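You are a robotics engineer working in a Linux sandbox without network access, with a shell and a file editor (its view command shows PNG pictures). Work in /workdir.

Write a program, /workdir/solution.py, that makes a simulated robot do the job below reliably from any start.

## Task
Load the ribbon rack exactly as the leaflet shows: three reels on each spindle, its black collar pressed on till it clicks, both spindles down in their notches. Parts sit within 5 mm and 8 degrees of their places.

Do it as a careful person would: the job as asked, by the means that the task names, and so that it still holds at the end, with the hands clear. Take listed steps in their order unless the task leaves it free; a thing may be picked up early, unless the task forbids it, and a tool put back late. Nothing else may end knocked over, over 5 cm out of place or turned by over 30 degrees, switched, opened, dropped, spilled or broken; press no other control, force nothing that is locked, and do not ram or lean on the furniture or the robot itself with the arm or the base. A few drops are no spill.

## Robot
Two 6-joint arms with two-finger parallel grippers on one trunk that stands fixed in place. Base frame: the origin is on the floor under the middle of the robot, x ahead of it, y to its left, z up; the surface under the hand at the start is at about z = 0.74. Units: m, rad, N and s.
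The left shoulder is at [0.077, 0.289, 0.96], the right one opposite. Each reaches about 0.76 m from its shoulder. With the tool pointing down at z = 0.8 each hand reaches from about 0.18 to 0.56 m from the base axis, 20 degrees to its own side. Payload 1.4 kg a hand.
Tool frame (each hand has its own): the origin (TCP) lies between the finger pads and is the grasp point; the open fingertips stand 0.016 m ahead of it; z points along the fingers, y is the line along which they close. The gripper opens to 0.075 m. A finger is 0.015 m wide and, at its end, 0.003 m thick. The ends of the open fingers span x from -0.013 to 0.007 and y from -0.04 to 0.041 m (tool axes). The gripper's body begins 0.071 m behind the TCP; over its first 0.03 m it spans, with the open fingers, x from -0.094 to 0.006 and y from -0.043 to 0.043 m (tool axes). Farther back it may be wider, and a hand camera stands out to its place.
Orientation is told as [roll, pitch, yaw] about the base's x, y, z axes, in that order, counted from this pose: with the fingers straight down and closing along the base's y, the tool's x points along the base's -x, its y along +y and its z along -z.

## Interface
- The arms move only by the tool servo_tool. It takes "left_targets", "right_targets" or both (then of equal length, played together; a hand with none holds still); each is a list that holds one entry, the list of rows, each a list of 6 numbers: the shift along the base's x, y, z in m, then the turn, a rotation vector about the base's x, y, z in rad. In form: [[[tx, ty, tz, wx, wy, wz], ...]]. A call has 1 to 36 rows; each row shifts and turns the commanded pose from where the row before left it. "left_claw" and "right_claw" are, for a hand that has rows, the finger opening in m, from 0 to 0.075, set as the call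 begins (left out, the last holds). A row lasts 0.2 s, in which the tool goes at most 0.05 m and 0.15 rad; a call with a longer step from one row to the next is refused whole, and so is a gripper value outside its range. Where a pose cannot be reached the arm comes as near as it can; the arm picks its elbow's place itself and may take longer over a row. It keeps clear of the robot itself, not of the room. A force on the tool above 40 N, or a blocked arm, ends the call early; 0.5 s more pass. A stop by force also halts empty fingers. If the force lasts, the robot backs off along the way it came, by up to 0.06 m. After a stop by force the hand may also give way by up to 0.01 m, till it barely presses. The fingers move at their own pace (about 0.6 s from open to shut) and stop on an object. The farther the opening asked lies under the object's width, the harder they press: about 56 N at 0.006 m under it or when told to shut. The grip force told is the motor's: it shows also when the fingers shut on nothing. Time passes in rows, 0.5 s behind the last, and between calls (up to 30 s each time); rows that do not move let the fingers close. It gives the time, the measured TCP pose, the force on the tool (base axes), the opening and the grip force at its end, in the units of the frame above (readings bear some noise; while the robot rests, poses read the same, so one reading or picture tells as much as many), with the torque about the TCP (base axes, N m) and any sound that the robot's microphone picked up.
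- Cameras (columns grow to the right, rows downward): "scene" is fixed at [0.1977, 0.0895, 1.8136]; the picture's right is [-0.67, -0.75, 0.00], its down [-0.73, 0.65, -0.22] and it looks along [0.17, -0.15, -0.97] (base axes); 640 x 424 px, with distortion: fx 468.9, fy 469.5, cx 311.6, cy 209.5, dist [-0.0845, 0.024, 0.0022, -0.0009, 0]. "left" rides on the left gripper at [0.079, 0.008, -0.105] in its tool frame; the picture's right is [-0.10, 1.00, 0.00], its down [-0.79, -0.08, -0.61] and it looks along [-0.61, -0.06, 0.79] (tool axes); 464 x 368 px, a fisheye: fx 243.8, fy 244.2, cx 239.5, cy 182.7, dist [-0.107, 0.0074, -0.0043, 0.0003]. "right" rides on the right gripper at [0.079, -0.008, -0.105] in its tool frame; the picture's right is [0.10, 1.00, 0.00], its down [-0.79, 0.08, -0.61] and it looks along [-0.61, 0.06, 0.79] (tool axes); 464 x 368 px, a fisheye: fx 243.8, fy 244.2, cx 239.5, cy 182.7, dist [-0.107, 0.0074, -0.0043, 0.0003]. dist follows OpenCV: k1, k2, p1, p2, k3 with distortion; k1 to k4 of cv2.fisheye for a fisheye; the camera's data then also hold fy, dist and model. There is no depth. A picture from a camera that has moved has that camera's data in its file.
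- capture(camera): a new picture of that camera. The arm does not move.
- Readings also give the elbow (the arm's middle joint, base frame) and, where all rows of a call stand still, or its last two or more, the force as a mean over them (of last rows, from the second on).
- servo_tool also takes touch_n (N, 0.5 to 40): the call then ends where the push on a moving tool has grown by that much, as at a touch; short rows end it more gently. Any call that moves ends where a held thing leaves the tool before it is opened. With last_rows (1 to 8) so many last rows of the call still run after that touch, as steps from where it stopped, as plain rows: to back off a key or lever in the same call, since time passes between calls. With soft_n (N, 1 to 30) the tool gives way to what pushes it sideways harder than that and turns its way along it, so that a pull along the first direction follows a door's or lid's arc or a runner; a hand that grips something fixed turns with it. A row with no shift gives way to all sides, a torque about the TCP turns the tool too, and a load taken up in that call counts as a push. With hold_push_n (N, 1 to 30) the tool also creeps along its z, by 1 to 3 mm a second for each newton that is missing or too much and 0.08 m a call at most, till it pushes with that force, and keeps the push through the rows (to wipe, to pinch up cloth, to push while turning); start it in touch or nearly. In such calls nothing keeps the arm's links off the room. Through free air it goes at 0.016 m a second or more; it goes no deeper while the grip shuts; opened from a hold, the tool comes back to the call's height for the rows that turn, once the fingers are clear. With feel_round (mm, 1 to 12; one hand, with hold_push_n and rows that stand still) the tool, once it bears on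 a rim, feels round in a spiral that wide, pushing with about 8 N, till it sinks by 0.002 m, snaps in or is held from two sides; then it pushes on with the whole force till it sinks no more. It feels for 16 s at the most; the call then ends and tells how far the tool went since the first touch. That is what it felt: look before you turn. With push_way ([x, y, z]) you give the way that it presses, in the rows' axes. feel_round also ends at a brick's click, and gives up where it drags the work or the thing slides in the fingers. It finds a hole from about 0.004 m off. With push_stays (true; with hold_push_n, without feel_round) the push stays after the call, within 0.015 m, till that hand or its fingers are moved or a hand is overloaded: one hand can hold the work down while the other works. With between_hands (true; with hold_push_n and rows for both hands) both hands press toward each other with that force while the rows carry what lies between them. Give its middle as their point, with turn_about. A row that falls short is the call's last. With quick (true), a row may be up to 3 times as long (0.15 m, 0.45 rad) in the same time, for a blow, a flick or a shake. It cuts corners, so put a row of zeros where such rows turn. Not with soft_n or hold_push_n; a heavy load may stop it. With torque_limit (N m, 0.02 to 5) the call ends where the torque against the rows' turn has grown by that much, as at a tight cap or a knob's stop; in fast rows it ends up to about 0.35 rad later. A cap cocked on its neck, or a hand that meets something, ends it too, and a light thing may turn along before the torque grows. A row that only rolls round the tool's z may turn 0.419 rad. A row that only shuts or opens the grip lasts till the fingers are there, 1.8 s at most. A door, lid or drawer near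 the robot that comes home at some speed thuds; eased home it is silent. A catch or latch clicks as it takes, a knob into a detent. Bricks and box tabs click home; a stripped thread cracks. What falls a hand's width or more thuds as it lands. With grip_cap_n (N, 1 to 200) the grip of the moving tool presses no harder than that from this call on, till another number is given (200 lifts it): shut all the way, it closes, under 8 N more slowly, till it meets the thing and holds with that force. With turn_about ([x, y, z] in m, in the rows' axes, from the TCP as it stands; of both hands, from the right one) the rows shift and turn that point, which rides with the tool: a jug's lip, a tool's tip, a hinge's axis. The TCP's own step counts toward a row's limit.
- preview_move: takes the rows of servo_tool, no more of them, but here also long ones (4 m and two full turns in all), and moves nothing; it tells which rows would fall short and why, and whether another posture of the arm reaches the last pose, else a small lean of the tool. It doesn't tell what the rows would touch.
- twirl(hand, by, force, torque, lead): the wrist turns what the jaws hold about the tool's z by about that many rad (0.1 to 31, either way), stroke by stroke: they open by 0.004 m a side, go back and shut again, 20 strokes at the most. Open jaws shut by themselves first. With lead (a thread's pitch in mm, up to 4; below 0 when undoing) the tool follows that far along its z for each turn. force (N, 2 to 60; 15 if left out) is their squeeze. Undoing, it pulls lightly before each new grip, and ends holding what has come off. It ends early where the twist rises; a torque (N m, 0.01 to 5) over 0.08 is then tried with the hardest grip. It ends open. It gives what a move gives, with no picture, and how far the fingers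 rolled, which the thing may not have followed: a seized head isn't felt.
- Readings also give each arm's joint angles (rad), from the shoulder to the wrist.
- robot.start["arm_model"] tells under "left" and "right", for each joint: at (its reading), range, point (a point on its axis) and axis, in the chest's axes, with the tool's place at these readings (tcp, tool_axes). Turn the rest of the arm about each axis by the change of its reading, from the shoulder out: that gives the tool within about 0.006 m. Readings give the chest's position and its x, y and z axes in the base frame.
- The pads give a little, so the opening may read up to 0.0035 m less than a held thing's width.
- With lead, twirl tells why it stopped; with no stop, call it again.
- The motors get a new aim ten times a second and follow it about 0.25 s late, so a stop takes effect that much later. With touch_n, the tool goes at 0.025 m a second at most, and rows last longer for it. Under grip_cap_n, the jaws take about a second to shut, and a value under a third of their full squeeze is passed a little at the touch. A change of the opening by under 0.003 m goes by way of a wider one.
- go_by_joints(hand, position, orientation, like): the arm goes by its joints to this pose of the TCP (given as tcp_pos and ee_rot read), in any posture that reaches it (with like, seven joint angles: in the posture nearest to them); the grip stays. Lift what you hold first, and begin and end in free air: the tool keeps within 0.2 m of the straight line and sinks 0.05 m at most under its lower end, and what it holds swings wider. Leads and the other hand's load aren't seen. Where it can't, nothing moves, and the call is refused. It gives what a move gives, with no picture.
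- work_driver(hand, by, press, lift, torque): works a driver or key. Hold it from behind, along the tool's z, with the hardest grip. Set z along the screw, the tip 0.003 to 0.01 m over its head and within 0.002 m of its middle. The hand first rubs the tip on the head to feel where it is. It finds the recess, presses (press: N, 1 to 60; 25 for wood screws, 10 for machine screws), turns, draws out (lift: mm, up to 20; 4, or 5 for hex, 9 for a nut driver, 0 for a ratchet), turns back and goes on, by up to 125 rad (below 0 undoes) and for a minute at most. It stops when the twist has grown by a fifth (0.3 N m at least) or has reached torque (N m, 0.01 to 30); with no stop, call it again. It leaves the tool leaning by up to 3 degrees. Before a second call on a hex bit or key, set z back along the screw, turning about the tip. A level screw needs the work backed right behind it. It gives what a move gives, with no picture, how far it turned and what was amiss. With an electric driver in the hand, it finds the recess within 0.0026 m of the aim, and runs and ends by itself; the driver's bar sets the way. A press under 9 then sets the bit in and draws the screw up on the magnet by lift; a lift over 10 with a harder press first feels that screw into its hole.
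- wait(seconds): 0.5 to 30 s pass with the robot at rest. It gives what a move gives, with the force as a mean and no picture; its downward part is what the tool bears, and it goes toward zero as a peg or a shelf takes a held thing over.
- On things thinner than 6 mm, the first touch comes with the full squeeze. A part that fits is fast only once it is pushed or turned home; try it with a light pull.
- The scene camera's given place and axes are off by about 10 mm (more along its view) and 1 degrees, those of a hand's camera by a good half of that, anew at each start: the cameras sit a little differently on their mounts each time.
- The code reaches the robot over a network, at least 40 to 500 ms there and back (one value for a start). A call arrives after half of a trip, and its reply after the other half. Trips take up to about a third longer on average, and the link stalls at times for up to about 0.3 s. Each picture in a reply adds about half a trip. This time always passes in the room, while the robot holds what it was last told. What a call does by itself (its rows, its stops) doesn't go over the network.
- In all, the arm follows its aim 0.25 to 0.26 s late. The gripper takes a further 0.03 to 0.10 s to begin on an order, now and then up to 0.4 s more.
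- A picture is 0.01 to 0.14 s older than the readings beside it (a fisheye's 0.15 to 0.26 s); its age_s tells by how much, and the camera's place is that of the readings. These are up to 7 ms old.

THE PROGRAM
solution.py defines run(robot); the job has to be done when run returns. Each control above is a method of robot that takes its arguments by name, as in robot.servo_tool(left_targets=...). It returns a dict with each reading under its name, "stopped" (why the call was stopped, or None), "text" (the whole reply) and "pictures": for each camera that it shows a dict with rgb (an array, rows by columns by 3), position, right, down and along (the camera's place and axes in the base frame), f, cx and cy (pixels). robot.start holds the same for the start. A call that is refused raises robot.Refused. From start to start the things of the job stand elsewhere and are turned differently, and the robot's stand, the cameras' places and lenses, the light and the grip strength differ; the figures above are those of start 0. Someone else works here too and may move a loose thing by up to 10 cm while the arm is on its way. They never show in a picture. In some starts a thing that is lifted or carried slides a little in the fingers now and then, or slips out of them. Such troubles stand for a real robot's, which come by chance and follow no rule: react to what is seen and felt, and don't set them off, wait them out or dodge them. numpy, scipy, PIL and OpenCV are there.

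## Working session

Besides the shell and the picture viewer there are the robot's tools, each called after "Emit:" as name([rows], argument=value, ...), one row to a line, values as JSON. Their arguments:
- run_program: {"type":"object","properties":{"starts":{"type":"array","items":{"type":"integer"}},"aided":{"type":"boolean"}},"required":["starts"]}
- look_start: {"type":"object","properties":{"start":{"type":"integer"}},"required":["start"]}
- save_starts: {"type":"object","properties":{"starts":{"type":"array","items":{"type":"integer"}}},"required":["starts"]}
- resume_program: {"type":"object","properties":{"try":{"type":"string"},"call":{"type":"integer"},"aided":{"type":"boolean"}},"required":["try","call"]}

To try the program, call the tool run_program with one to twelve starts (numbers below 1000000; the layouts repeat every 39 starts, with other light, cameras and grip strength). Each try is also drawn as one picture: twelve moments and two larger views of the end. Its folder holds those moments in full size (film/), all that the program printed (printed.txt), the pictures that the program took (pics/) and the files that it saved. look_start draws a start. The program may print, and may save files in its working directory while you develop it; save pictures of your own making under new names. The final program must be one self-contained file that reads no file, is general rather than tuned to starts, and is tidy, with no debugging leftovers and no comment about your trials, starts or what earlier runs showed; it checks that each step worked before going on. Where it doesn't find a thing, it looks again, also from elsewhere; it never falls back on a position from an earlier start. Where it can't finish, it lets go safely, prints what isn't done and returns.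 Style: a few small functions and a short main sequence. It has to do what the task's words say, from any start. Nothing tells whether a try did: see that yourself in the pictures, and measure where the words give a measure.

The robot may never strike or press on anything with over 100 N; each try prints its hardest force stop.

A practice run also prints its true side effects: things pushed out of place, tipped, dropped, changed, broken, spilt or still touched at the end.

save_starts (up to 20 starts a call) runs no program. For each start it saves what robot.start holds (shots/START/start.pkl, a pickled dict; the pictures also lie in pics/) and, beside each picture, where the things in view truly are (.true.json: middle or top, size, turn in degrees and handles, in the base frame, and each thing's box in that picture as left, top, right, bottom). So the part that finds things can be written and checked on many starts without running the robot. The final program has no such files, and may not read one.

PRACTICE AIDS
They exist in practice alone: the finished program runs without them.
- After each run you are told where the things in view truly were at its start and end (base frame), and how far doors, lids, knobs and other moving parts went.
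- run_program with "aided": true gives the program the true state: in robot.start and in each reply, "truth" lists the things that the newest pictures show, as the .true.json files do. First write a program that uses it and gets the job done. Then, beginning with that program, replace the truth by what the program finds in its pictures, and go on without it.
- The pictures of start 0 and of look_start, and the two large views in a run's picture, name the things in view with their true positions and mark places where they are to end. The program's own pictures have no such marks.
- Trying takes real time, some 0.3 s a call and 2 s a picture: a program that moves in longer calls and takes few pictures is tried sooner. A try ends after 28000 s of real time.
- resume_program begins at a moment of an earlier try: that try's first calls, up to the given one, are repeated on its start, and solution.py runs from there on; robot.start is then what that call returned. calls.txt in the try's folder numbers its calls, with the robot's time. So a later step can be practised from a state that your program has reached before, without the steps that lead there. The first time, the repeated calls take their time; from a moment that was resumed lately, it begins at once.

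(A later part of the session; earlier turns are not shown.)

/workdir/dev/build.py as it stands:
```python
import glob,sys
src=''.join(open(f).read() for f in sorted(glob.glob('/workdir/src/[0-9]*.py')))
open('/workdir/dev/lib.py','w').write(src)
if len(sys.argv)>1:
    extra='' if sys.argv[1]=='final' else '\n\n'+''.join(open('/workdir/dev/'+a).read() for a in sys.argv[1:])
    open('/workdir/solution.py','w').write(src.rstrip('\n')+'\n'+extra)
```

```bash
cd /workdir && cat src/01_geometry.py src/02_view.py src/03_board.py src/04_gripper.py
```

```text
"""Load the ribbon rack: fill each spindle in a socket of the board, then lay it in its notches.

All places are in the board's frame: origin in the middle of the mat, x away from the
robot, y to the left, z up. Every hand picture is matched to the board, which tells
where that hand truly is; parts are then measured by fitting their outlines.
"""
from collections import namedtuple
from contextlib import contextmanager
from functools import lru_cache

import cv2
import numpy as np
from scipy.spatial import ConvexHull
from scipy.spatial.transform import Rotation

X, Y, Z = np.eye(3)
DEG = np.pi / 180


class Setback(Exception):
    """A step did not work; the scene has to be looked at afresh."""


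# ---------------------------------------------------------------- poses and solids

def pose(place=(0, 0, 0), turn=(0, 0, 0)):
    """4x4 pose from a place and a rotation vector. Like its kin below, it also takes stacks."""
    place, turn = np.broadcast_arrays(place, turn)
    matrix = np.tile(np.eye(4), turn.shape[:-1] + (1, 1))
    matrix.reshape(-1, 4, 4)[:, :3, :3] = Rotation.from_rotvec(1.0 * turn.reshape(-1, 3)).as_matrix()
    matrix[..., :3, 3] = place
    return matrix


def inverse(frame):
    return np.linalg.inv(frame)


def apply(frame, points):
    result = np.atleast_2d(points) @ frame[..., :3, :3].swapaxes(-1, -2) + frame[..., None, :3, 3]
    return result if np.ndim(points) > 1 else result[..., 0, :]


def moved(frame, step):
    """The frame shifted by step[:3] and turned about its own origin by step[3:]."""
    result = pose(turn=step[..., 3:]) @ frame
    result[..., :3, 3] = frame[..., :3, 3] + step[..., :3]
    return result


def step_between(start, goal):
    """The step that moves start onto goal."""
    turn = Rotation.from_matrix(goal[..., :3, :3] @ start[..., :3, :3].swapaxes(-1, -2))
    return np.concatenate([goal[..., :3, 3] - start[..., :3, 3], turn.as_rotvec()], -1)


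def norm(vectors):
    return np.linalg.norm(vectors, axis=-1)


def unit(vectors):
    return vectors / (norm(vectors)[..., None] + 1e-12)


def angle(a, b):
    return np.arccos(np.clip(unit(a) @ unit(b), -1, 1))


def pointed(frame, axis):
    """The frame turned the shortest way till its z lies along the axis."""
    about = unit(np.cross(frame[:3, 2], axis) + 1e-9 * frame[:3, 0])
    return moved(frame, np.r_[0, 0, 0, about * angle(frame[:3, 2], axis)])


def mesh(*axes):
    return np.stack(np.meshgrid(*axes, indexing='ij'), -1).reshape(-1, len(axes))


def ring(count):
    turn = np.arange(count) * 2 * np.pi / count
    return np.c_[np.cos(turn), np.sin(turn), np.zeros(count)]


def hull(points):
    """A convex solid, as the planes (normal, offset) that bound it."""
    return np.unique(ConvexHull(points).equations.round(6), axis=0)


def cylinder(low, high, radius):
    return hull(np.vstack([ring(16) * radius + low * Z, ring(16) * radius + high * Z]))


def placed(frame, solids):
    back = inverse(frame)
    return [solid @ back for solid in solids]


def distances(points, solids, cap=0.1):
    """How far each point lies outside the nearest solid, up to the cap; negative inside."""
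    x, y, z = flat = np.ascontiguousarray(points.reshape(-1, 3).T, np.float32)
    result = np.full(points.shape[:-1], cap, np.float32)
    least = result.reshape(-1)
    for solid in map(np.float32, solids):
        a, b, c, d = solid[solid[:, 2].argmax()]
        near = np.flatnonzero(a * x + b * y + c * z + d < least)
        for a, b, c, d in solid[np.r_[solid[:, :2].argmax(0), solid[:, :2].argmin(0)]]:
            near = near[a * x[near] + b * y[near] + c * z[near] + d < least[near]]
        least[near] = np.minimum(least[near], (solid[:, :3] @ flat[:, near] + solid[:, 3:]).max(0))
    return result


def hidden(points, eye, solids):
    """Which points have a solid between them and the eye."""
    if not solids or not len(points):
        return np.zeros(len(points), bool)
    planes, firsts = np.vstack(solids), np.cumsum([0] + [len(solid) for solid in solids[:-1]])
    height = (planes[:, :3] @ eye + planes[:, 3] + 0.0003)[:, None]
    rate = planes[:, :3] @ (points - eye).T + 1e-12
    crossing = -height / rate
    enter = np.maximum.reduceat(np.where(rate < 0, crossing, 0), firsts)
    leave = np.minimum.reduceat(np.where(rate > 0, crossing, 1), firsts)
    return (enter < leave).any(0)


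# ---------------------------------------------------------------- pictures and edges

# What grows toward the marked side of an edge, as weights of red, green and blue.
BRIGHTER, BLUER, ANY_CHANGE = np.ones(3) / 3, np.array([-1., 0, 1]), np.zeros(3)
BRIGHT_LINE = np.full(3, np.inf)


class View:
    """A picture and the camera that took it."""

    def __init__(self, picture):
        self.rgb = cv2.GaussianBlur(picture['rgb'].astype(np.float32), (0, 0), 0.6)
        self.logs = np.log(self.rgb + 8)
        self.blueness = cv2.GaussianBlur(self.logs[..., 2] - self.logs[..., 0], (0, 0), 1.5)
        self.focal = np.array([picture['f'], picture['fy']])
        self.centre = np.array([picture['cx'], picture['cy']])
        self.dist, self.fisheye = picture['dist'], picture['model'] == 'fisheye'
        axes = np.array([picture['right'], picture['down'], picture['along']]).T
        self.pose = pose(picture['position'], Rotation.from_matrix(axes).as_rotvec())
        self.usable = np.zeros(self.rgb.shape[:2], np.float32)
        self.usable[2:-2, 2:-2] = 1
        if self.fisheye:
            rows, columns = np.indices(self.usable.shape)
            self.usable[np.hypot(columns - self.centre[0], rows - self.centre[1]) > 228] = 0

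    @property
    def eye(self):
        return self.pose[:3, 3]

    def project(self, points):
        local, k = (points - self.eye) @ self.pose[:3, :3], self.dist
        if self.fisheye:
            off_axis = norm(local[..., :2]) + 1e-12
            theta = np.minimum(np.arctan2(off_axis, local[..., 2]), 1.4)
            radius = theta * np.polyval([k[3], k[2], k[1], k[0], 1], theta ** 2)
            return local[..., :2] * (radius / off_axis)[..., None] * self.focal + self.centre
        flat = np.clip(local[..., :2] / np.maximum(local[..., 2:], 1e-3), -1.2, 1.2)
        r2 = (flat ** 2).sum(-1, keepdims=True)
        gain = 1 + r2 * (k[0] + r2 * k[1]) + 2 * (flat @ [k[3], k[2]])[..., None]
        return (flat * gain + r2 * [k[3], k[2]]) * self.focal + self.centre

    def sees(self, points, solids=()):
        seen = sample(self.usable, self.project(points)) > 0.99
        seen[seen] = ~hidden(points[seen], self.eye, solids)
        return seen


def sample(image, pixels):
    """The image's values at these pixels; zero outside it."""
    flat = pixels.reshape(-1, 2).astype(np.float32)
    padded = np.pad(flat, ((0, 1024 - len(flat) % 1024), (0, 0))).reshape(-1, 1024, 2)
    values = cv2.remap(image, padded, None, cv2.INTER_LINEAR).reshape(-1, *image.shape[2:])
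    return values[:len(flat)].reshape(pixels.shape[:-1] + image.shape[2:])


def edge_marks(points, along, side, cue):
    """Marks along an edge: place, direction, a side of it and what to expect there."""
    return np.stack(np.broadcast_arrays(points, along, side, cue), 1).astype(float)


def line_marks(start, end, side, cue, spacing=0.004):
    start, end = np.array(start, float), np.array(end, float)
    count = max(1, int(norm(end - start) / spacing))
    points = start + np.outer((np.arange(count) + 0.5) / count, end - start)
    return edge_marks(points, unit(end - start), side, cue)


def circle_marks(height, radius, cue):
    """Marks round the z axis; the cue tells what grows outward."""
    out = ring(int(np.clip(radius * 2500, 16, 56)))
    return edge_marks(out * radius + height * Z, np.cross(Z, out), out, cue)


def placed_marks(frame, marks):
    result = marks.copy()
    result[:, :3] = marks[:, :3] @ frame[:3, :3].T
    result[:, 0] += frame[:3, 3]
    return result


def find_edges(view, marks, reach):
    """Search across each mark. Gives the pixel found, the way across and its contrast."""
    pixel = view.project(marks[:, 0])
    along = unit(view.project(marks[:, 0] + 1e-4 * marks[:, 1]) - pixel)
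    across = along[:, ::-1] * [-1, 1]
    side = view.project(marks[:, 0] + 1e-4 * marks[:, 2]) - pixel
    across *= np.where((side * across).sum(1, keepdims=True) < 0, -1, 1)
    offsets = np.arange(-reach - 2.5, reach + 2.6, 0.5)
    scan = pixel[:, None] + across[:, None] * offsets[:, None]
    thin = np.isinf(marks[:, 3, :1])
    smear = (along * np.where(thin, 1.5, 0.5))[:, None]
    colour = sum(sample(view.rgb, scan + smear * k) for k in range(-2, 3)) + 40
    colour /= colour.mean(1, keepdims=True)
    change = colour[:, 6:-2] - colour[:, 2:-6]
    cue = np.where(thin, 0, marks[:, 3])[:, None]
    contrast = np.where(cue.any(2), (change * cue).sum(2), norm(change) / 1.7)
    grey = colour.mean(2)
    crest = grey[:, 4:-4] - 0.75 * np.maximum(grey[:, :-8], grey[:, 8:]) \
        - 0.25 * np.minimum(grey[:, :-8], grey[:, 8:])
    contrast = np.where(thin, 6 * crest, contrast)
    usable = sample(view.usable, scan) > 0.99
    usable = usable[:, :-8] & usable[:, 8:]
    before, here, after = contrast[:, :-2], contrast[:, 1:-1], contrast[:, 2:]
    peak = (here >= before) & (here > after) & usable[:, :-2] & usable[:, 2:]
    offsets = offsets[5:-5]
    best = np.arange(len(marks)), (peak * here * np.exp(-0.5 * (offsets / reach) ** 2)).argmax(1)
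    fine = 0.25 * (before - after)[best] / np.minimum((before - 2 * here + after)[best], -1e-9)
    found = pixel + across * (offsets[best[1]] + np.clip(fine, -0.5, 0.5))[:, None]
    return found, across, (peak * here)[best]


def fit(views, marks_in, start, about, spread, reaches):
    """Move a model from its start pose till its marks lie on the pictures' edges.

    marks_in(view, pose) gives the marks in sight. The spread is how far the model may be
    off, along and round the axes of the frame `about`. Gives the pose, how many marks
    found their edge and how many there were.
    """
    step, current, hits, total = np.zeros(6), start, 0, 0
    firmness = np.diag(1 / np.array(spread) ** 2)
    for reach in reaches:
        matches, total, back = [], 0, inverse(current)
        for view in views:
            marks = marks_in(view, current)
            total += len(marks)
            if len(marks):
                found, across, contrast = find_edges(view, marks, reach)
                trust = np.clip((contrast - 0.04) / 0.06, 0, 1)
                matches.append((view, apply(back, marks[:, 0]), found, across, trust))
        for _ in range(4):
            normal, pull, hits = firmness.copy(), -firmness @ step, 0
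            pivot = about @ pose(step[:3])
            for view, points, found, across, trust in matches:
                points = apply(current, points)
                pixel = view.project(points)
                miss = ((found - pixel) * across).sum(1)
                slope = np.stack([((view.project(points + 1e-5 * axis) - pixel) * across).sum(1)
                                  for axis in about[:3, :3].T], 1) * 1e5
                slope = np.c_[slope, np.cross(apply(inverse(pivot), points), slope)]
                weight = trust / (1 + (miss / max(reach / 2, 0.8)) ** 2) ** 2 / max(reach / 3, 0.7) ** 2
                normal += slope.T @ (slope * weight[:, None])
                pull += slope.T @ (miss * weight)
                hits += ((abs(miss) < 0.8) & (trust > 0.3)).sum()
            step = step + np.linalg.solve(normal, pull)
            current = about @ pose(step[:3], step[3:]) @ inverse(about) @ start
    return current, hits, total


# ---------------------------------------------------------------- the board and the rack

MAT, BOARD = np.array([0.1437, 0.3337]), np.array([0.15, 0.34, 0])     # half sizes
TABLE, MAT_OVER_FLOOR = -0.009, 0.749
SOCKETS, SOCKET_TOP = (np.array([0, -0.135, 0]), np.array([0, 0.135, 0])), 0.019
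NOTCHES = (np.array([-0.02, 0, 0.0555]), np.array([0.06, 0, 0.0815]))   # the spindles' axes
RACK_FOOT = (-0.062, 0.102), (-0.062, 0.062), (0, 0.0145)
POST_FACES = 0.0481, 0.0573


def post_outline(notch):
    """One half of a post, as (x from the notch, z) from its foot to the notch's floor."""
    top = notch[2] + 0.013
    return [(0.026, RACK_FOOT[2][1]), (0.016, top), (0.0073, top),
            (0.0047, top - 0.004), (0.0047, notch[2] - 0.004), (0, notch[2] - 0.004)]


def post_corners():
    """For each half post, its outline on the inner and on the outer face."""
    return [np.array([[(notch[0] + half * x, side * y, z) for x, z in post_outline(notch)]
                      for y in POST_FACES])
            for notch in NOTCHES for half in (-1, 1) for side in (-1, 1)]


def rack_solids():
    solids = [hull(mesh(*RACK_FOOT))]
    for corners in post_corners():
        solids.append(hull(corners[:, :5].reshape(-1, 3)))
        foot = corners[:, 5] * [1, 1, 0] + RACK_FOOT[2][1] * Z
        solids.append(hull(np.vstack([corners[:, [0, 4, 5]].reshape(-1, 3), foot])))
    return solids + [placed(pose(socket), [cylinder(0, SOCKET_TOP, 0.02)])[0] for socket in SOCKETS]


def mat_marks():
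    corners = np.c_[MAT * [[1, 1], [1, -1], [-1, -1], [-1, 1]], np.zeros(4)]
    return np.vstack([line_marks(a, b, -(a + b), BLUER, 0.006)
                      for a, b in zip(corners, np.roll(corners, 1, 0))])


def grid_marks():
    lines = [((x, -0.33, 0), (x, 0.33, 0), X) for x in np.arange(0.1314, -0.14, -0.0254)]
    lines += [((-0.14, y, 0), (0.14, y, 0), Y) for y in np.arange(0.3213, -0.33, -0.0254)]
    return np.vstack([line_marks(*line, BRIGHT_LINE, 0.008) for line in lines])


def rack_marks():
    marks = [placed_marks(pose(socket), circle_marks(SOCKET_TOP, 0.0045, BRIGHTER)) for socket in SOCKETS]
    for corners in post_corners():
        marks += [line_marks(a, b, Y, ANY_CHANGE) for face in corners for a, b in zip(face[:2], face[1:3])]
        marks += [line_marks(face[3], face[4], Y, ANY_CHANGE) for face in corners]
        marks += [line_marks(*corners[:, k], X, ANY_CHANGE) for k in (1, 2)]
    return np.vstack(marks)


def foot_marks(eye):
    """The outline of the rack's foot against the mat, as seen from the eye."""
    (x0, x1), (y0, y1), (low, high) = RACK_FOOT
    corners = np.array([(x0, y0, 0), (x1, y0, 0), (x1, y1, 0), (x0, y1, 0)])
    marks = []
    for a, b in zip(corners, np.roll(corners, -1, 0)):
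        out = np.cross(b - a, Z)
        height = Z * (low if (eye - a) @ out > 0 else high)
        marks.append(line_marks(a + height, b + height, out, BLUER, 0.005))
    return np.vstack(marks)


GROUND = [np.array([[0, 0, 1, -TABLE]]), hull(mesh((-0.151, 0.151), (-0.341, 0.341), (-0.1, 0)))]
RACK, MAT_MARKS, GRID_MARKS, RACK_MARKS = rack_solids(), mat_marks(), grid_marks(), rack_marks()


# Pairs of points on either side of an outline; the first of each pair looks bluer.
MAT_PROBES = [np.vstack([MAT_MARKS[::6, 0] + unit(MAT_MARKS[::6, 2]) * reach, extra]) for reach, extra in (
    (0.015, mesh([-0.08, 0.02, 0.12], [-0.09, 0.09], [0])),
    (-0.015, mesh([-0.045, 0.02, 0.085], [-0.03, 0.03], [0.014])))]


def blue_rise(view, probes, frames):
    """For each pose of the probes, how much bluer the first of the pairs look."""
    pixels = [view.project(apply(frames, points)) for points in probes]
    both = sample(view.usable, pixels[0]) * sample(view.usable, pixels[1]) > 0.99
    rise = sample(view.blueness, pixels[0]) - sample(view.blueness, pixels[1])
    return (np.clip(rise, -0.4, 0.4) * both).sum(1)


def search(views, probes, level, best, reach, count):
    """The level pose that suits the probes best, within reach of an (x, y, yaw)."""
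    for reach, count in ((np.array(reach), count), (np.array(reach) * 3 / count, 9)):
        guesses = best + mesh(*[np.linspace(-1, 1, count)] * 3) * reach
        frames = pose(guesses * [1, 1, 0] + level * Z, guesses * Z)
        score = sum(blue_rise(view, probes, frames) for view in views)
        best = guesses[score.argmax()]
    return frames[score.argmax()]


def find_board(views):
    """The board's rough pose in the robot's base frame."""
    return search(views, MAT_PROBES, MAT_OVER_FLOOR, (0.45, 0, 0), (0.24, 0.3, 1.1), 23)


def localise(view, solids, rough):
    """Correct the view's pose by matching the board. Tells whether that worked."""
    def outline(view, board):
        marks = np.vstack([MAT_MARKS, foot_marks(apply(inverse(board), view.eye))])
        return in_sight(marks, board)

    def everything(view, board):
        near = GRID_MARKS[norm(GRID_MARKS[:, 0] - view.eye) < min(0.36, 3.5 * view.eye[2])]
        return np.vstack([outline(view, board), in_sight(np.vstack([near, RACK_MARKS]), board)])

    def in_sight(marks, board):
        marks = marks[~hidden(marks[:, 0], apply(inverse(board), view.eye), RACK + solids)]
        marks = placed_marks(board, marks)
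        return marks[view.sees(marks[:, 0])]

    board, about = np.eye(4), pose(view.eye + 0.1 * view.pose[:3, 2])
    if rough:
        turns = mesh(*[np.arange(-10, 11, 2) * DEG] * 3)
        boards = pose(view.eye, turns) @ pose(-view.eye)
        board = boards[blue_rise(view, MAT_PROBES, boards).argmax()]
        board = fit([view], outline, board, about, [0.02] * 3 + [0.05] * 3, (20, 12, 8))[0]
    board = fit([view], outline, board, about, [0.002] * 3 + [0.01] * 3, (6, 3))[0]
    board, hits, total = fit([view], everything, board, about, [0.002] * 3 + [0.01] * 3, (4, 2, 2))
    if hits < max(60, 0.35 * total):
        return False
    view.pose = inverse(board) @ view.pose
    return True



# ---------------------------------------------------------------- the gripper, in its tool frame

WIDE_OPEN = 0.075
FAR_EDGE = np.array([(4.4, 15), (-4.4, 13.7), (-11.2, 8.8), (-17.7, 1.5), (-33, -16.3),
                     (-46, -29), (-94, -56)]) / 1000             # of a finger's inner face: x, z
RIDGE = np.array([(2.6, 14), (3.9, 7.5), (5.5, -0.3), (7, -10), (8.3, -15), (13, -27),
                  (24.8, -56)]) / 1000                           # of its back: thickness, z


def subdivided(corners, spacing):
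    return np.vstack([np.linspace(a, b, int(norm(b - a) / spacing) + 1, endpoint=False)
                      for a, b in zip(corners, corners[1:])] + [corners[-1]])


def finger_edges(opening, side):
    """The two edges of a finger that the hand's camera sees against the background."""
    far = np.insert(FAR_EDGE, 1, side * opening / 2, axis=1)
    ridge = np.c_[np.full(len(RIDGE), 0.006), side * (opening / 2 + RIDGE[:, 0]), RIDGE[:, 1]]
    return far, ridge


def mask_gripper(view, opening):
    """Rule out the pixels that show the gripper. The view is in the tool frame."""
    body = np.array([(0.006, y, -0.057) for y in (-0.07, 0.07)] + [(0.006, y, -0.12) for y in (0.07, -0.07)])
    outlines = [body]
    for side in (-1, 1):
        far, ridge = finger_edges(opening, side)
        outlines.append(np.vstack([ridge[::-1], far, (0.006, side * opening / 2, -0.06)]))
    for outline in outlines:
        pixels = [view.project(subdivided(outline, 0.005)).round().astype(np.int32)]
        cv2.fillPoly(view.usable, pixels, 0)
        cv2.polylines(view.usable, pixels, True, 0, 6)


def true_mount(pictures, mount):
    """The camera's pose on its hand, from how the open fingers look in these pictures."""
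    view = View(dict(pictures[0], rgb=np.max([picture['rgb'] for picture in pictures], axis=0)))
    view.pose, marks = mount, []
    for side in (-1, 1):
        far, ridge = finger_edges(WIDE_OPEN, side)
        marks += [line_marks(a, b, Z - X, BRIGHTER, 0.002) for a, b in zip(far[:5], far[1:6])]
        marks += [line_marks(a, b, side * Y, BRIGHTER, 0.002) for a, b in zip(ridge, ridge[1:])]
    marks = np.vstack(marks)
    shifts = mesh(*[np.linspace(-0.016, 0.016, 17)] * 3)
    grey = np.log(cv2.GaussianBlur(view.rgb.mean(2), (0, 0), 1.5) + 10)
    outside, inside = (sample(grey, view.project(marks[:, 0] + reach * marks[:, 2] + shifts[:, None]))
                       for reach in (0.002, -0.002))
    shift = shifts[np.clip(outside - inside, -0.8, 0.8).sum(1).argmax()]
    fingers, hits, total = fit([view], lambda _, frame: placed_marks(frame, marks), pose(shift),
                               np.eye(4), [0.005] * 3 + [0.004] * 3, (6, 3, 2))
    return inverse(fingers) @ mount if hits > 0.5 * total else mount


def gripper_balls(opening):
    """Balls (x, y, z, radius) that stand for the gripper and its camera."""
    balls = [(*place, 0.018) for place in mesh(np.linspace(-0.08, -0.008, 4), [-0.029, 0, 0.029], [-0.083])]
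    balls += [(-0.044, 0, -0.12, 0.05), (-0.044, 0, -0.17, 0.045),
              (0.02, 0, -0.125, 0.02), (0.05, 0, -0.12, 0.02), (0.079, 0, -0.106, 0.024)]
    for z in (0.016, 0.009, 0, -0.01, -0.02, -0.032, -0.044, -0.056):
        far = np.interp(-z, -FAR_EDGE[1:, 1] - 0.001, FAR_EDGE[1:, 0])
        thickness = np.interp(-z, -RIDGE[:, 1], RIDGE[:, 0])
        balls += [(x, side * (opening / 2 + out), z, 0) for side in (-1, 1) for out in (0, thickness)
                  for x in np.linspace(far, 0.006, 2 + int((0.006 - far) / 0.012))]
    return np.array(balls)
```

```bash
cd /workdir && python3 dev/build.py log.py && ls dev runs && cat dev/rec.py
```

```text
dev:
__pycache__
armerr.py
build.py
cam.py
common.py
dims.py
dry.py
edge.py
fake.py
fing.py
fit0.py
fit1.py
grip.pkl
harness.py
ik.py
kin.py
lib.py
log.py
map.py
maxset.txt
meas.py
mont.py
ov.py
poses004.pkl
poses004b.pkl
rackfit.py
rec.py
show.py
startviews.py
t_arm.py
t_col.py
t_find.py
t_fit.py
t_hand.py
t_lag.py
t_lag2.py
t_lag3.py
t_leaf.py
t_mount.py
t_mount2.py
t_plan.py
t_stiff.py
t_why.py
x1.py
x2.py
x3.py
x4.py
x5.py
x6.py
x_base.py

runs:
003_start0
004_start0
005_start9
006_start0
007_start0
008_start0
009_start0
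010_start0
011_start0
012_start0
013_start0
"""dev only: records every reply; replays the first calls of an earlier run when resuming."""
import pickle, json, os, traceback, time
class Rec:
    def __init__(s, robot):
        s.robot=robot; s.Refused=robot.Refused; s.calls=[]; s.old=[]; s.start=robot.start; s.notes=[]; s.offline=False
        if robot.start.get('time',0)>0.5 and os.path.exists('/workdir/dev/replay.json'):
            c=json.load(open('/workdir/dev/replay.json')); d=pickle.load(open('/workdir/runs/'+c['from']+'/rec.pkl','rb'))
            s.start=d['start']; s.old=d['calls'][:c['calls']]
    def __getattr__(s,name):
        def call(**k):
            n=len(s.calls)
            if n<len(s.old):
                assert s.old[n][0]==name,(n,name,s.old[n][0])
                s.calls.append(s.old[n]); return s.old[n][2]
            r=getattr(s.robot,name)(**k); s.calls.append((name,k,r)); return r
        return call
    def dump(s): pickle.dump(dict(start=s.start,calls=s.calls,notes=s.notes),open('rec.pkl','wb'))
def recorded(main):
    def run(robot):
        r=Rec(robot)
        try: main(r)
        except Exception: traceback.print_exc(file=__import__('sys').stdout)
        finally: r.dump()
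    return run
```

Emit:
run_program(starts=[0], aided=true)

```text
start 0: the program ran to its end; ended at 281 s after 162 calls; force stops 0; side effects: ribbon collar1 is still touched; picture: runs/014_start0/film.png
truly, at the start (base frame, m): wooden spindle middle [0.572, -0.164, 0.813], turned -146.0 degrees; red ribbon reel middle [0.511, -0.248, 0.76], turned -153.0 degrees; white ribbon reel middle [0.349, 0.089, 0.76], turned -21.0 degrees; green ribbon reel middle [0.435, 0.333, 0.751], turned 128.0 degrees; wooden spindle middle [0.296, 0.01, 0.813], turned -131.0 degrees; blue ribbon reel middle [0.295, -0.322, 0.76], turned -165.0 degrees; yellow ribbon reel middle [0.486, 0.22, 0.76], turned -112.0 degrees; pink ribbon reel middle [0.6, -0.339, 0.758], turned -66.0 degrees; black collar middle [0.328, -0.055, 0.755], turned -161.0 degrees; black collar middle [0.415, -0.233, 0.755], turned -88.0 degrees; ribbon rack middle [0.46, -0.065, 0.796], turned -90.0 degrees; ribbon project board middle [0.44, -0.065, 0.754], turned -90.0 degrees
truly, at the end (base frame, m): wooden spindle middle [0.341, 0.09, 0.812], turned -133.0 degrees; red ribbon reel middle [0.338, 0.088, 0.789], turned -114.0 degrees; white ribbon reel middle [0.34, 0.09, 0.811], turned -67.0 degrees; green ribbon reel middle [0.343, 0.092, 0.833], turned 69.0 degrees; wooden spindle middle [0.296, 0.01, 0.813], turned -131.0 degrees; blue ribbon reel middle [0.295, -0.322, 0.76], turned -165.0 degrees; yellow ribbon reel middle [0.486, 0.22, 0.76], turned -112.0 degrees; pink ribbon reel middle [0.601, -0.339, 0.758], turned -66.0 degrees; black collar middle [0.328, -0.055, 0.755], turned -161.0 degrees; black collar middle [0.346, 0.093, 0.852], turned -134.0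 degrees; ribbon rack middle [0.448, -0.026, 0.796], turned -117.0 degrees; ribbon project board middle [0.44, -0.065, 0.754], turned -90.0 degrees; ribbon leaflet middle [0.737, 0.032, 0.873], turned -94.0 degrees
-134.3  143.1] lag [-0.  -1.1  1.1] F [3.5 0.7 0.7] 
 151   260s      nudge r [  0.1  -0.8 -10.6] [   0.3 -135.1  134.7] lag [ 0.2 -1.2 -1.1] F [3.3 1.5 1.4] 
 151   260s   rim at [   0.4 -135.5  128.5]
 152   261s      nudge r [  0.1  -0.3 -11.2] [   0.3 -135.9  124.9] lag [ 0.4 -0.5 -2.4] F [1.  0.8 1.1] 
 152   261s   RIM collar right 128 True calls 1
 153   263s      nudge r [  0.1   0.3 -19.5] [   1.  -135.1  105.6] lag [-0.2 -1.  -2.6] F [0.  0.6 1.1] 
 154   264s      bear_down r [  -0.3 -136.6   98.5] lag [-6.1 -1.6 -9.8] F [3.  1.1 4.5] {'heard': 'snap'}
 155   266s      bear_down r [  -0.4 -136.9   98.1] lag [-10.8  -2.6 -18.6] F [-0.1  0.2  7.8] 
 156   267s      bear_down r [  -0.4 -137.    97.5] lag [-15.9  -3.7 -27.2] F [ 2.1  1.6 12.5] 
 157   269s      bear_down r [  -0.6 -137.    97. ] lag [-20.8  -5.1 -35.6] F [-7.3 -0.6 14. ] 
 158   271s      bear_down r [  -0.7 -137.4   96.8] lag [-26.   -6.2 -44. ] F [-0.3 -0.2 18.6] 
 159   272s      bear_down r [  -0.4 -137.7   96.1] lag [-32.   -7.4 -51.9] F [-0.9  1.4 22.7] 
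 160   274s      bear_down r [  -2.6 -138.1   94.5] lag [-35.6  -8.5 -58.7] F [-0.1  1.  25.6] 
Setback: the collar does not click.
 160   274s RECOVER 4
 161   276s      glide r [  -4.4 -138.6  144.2] lag [1.5 0.4 6. ] F [-2.2 -1.7 -4.4] 
 161   276s PUT collar [-113.7  146.8    0. ]
Setback: the right arm fell short.
 162   280s RECOVER 5
Traceback (most recent call last):
  File "/workdir/dev/rec.py", line 21, in run
    try: main(r)
         ~~~~^^^
  File "solution.py", line 1414, in run
    fill_and_lay(cell, names, notch)
    ~~~~~~~~~~~~^^^^^^^^^^^^^^^^^^^^
  File "solution.py", line 1403, in fill_and_lay
    bring(cell, part, spindle_berth(socket, spindle, part))
    ~~~~~^^^^^^^^^^^^^^^^^^^^^^^^^^^^^^^^^^^^^^^^^^^^^^^^^^
  File "solution.py", line 1384, in bring
    persist(cell, [*cell.loose, part], lambda: None if is_home(cell, part, berth) else next_move(cell, part, berth))
    ~~~~~~~^^^^^^^^^^^^^^^^^^^^^^^^^^^^^^^^^^^^^^^^^^^^^^^^^^^^^^^^^^^^^^^^^^^^^^^^^^^^^^^^^^^^^^^^^^^^^^^^^^^^^^^^^
  File "solution.py", line 1367, in persist
    recover(cell)
    ~~~~~~~^^^^^^
  File "solution.py", line 1431, in <lambda>
    new=lambda *a,**k: f(old,*a,**k)
                       ~^^^^^^^^^^^^
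  File "solution.py", line 1477, in _
    if D['n']>int(open('/workdir/dev/maxset.txt').read()): raise KeyError('dev limit')
                                                           ^^^^^^^^^^^^^^^^^^^^^^^^^^^
KeyError: 'dev limit'
```

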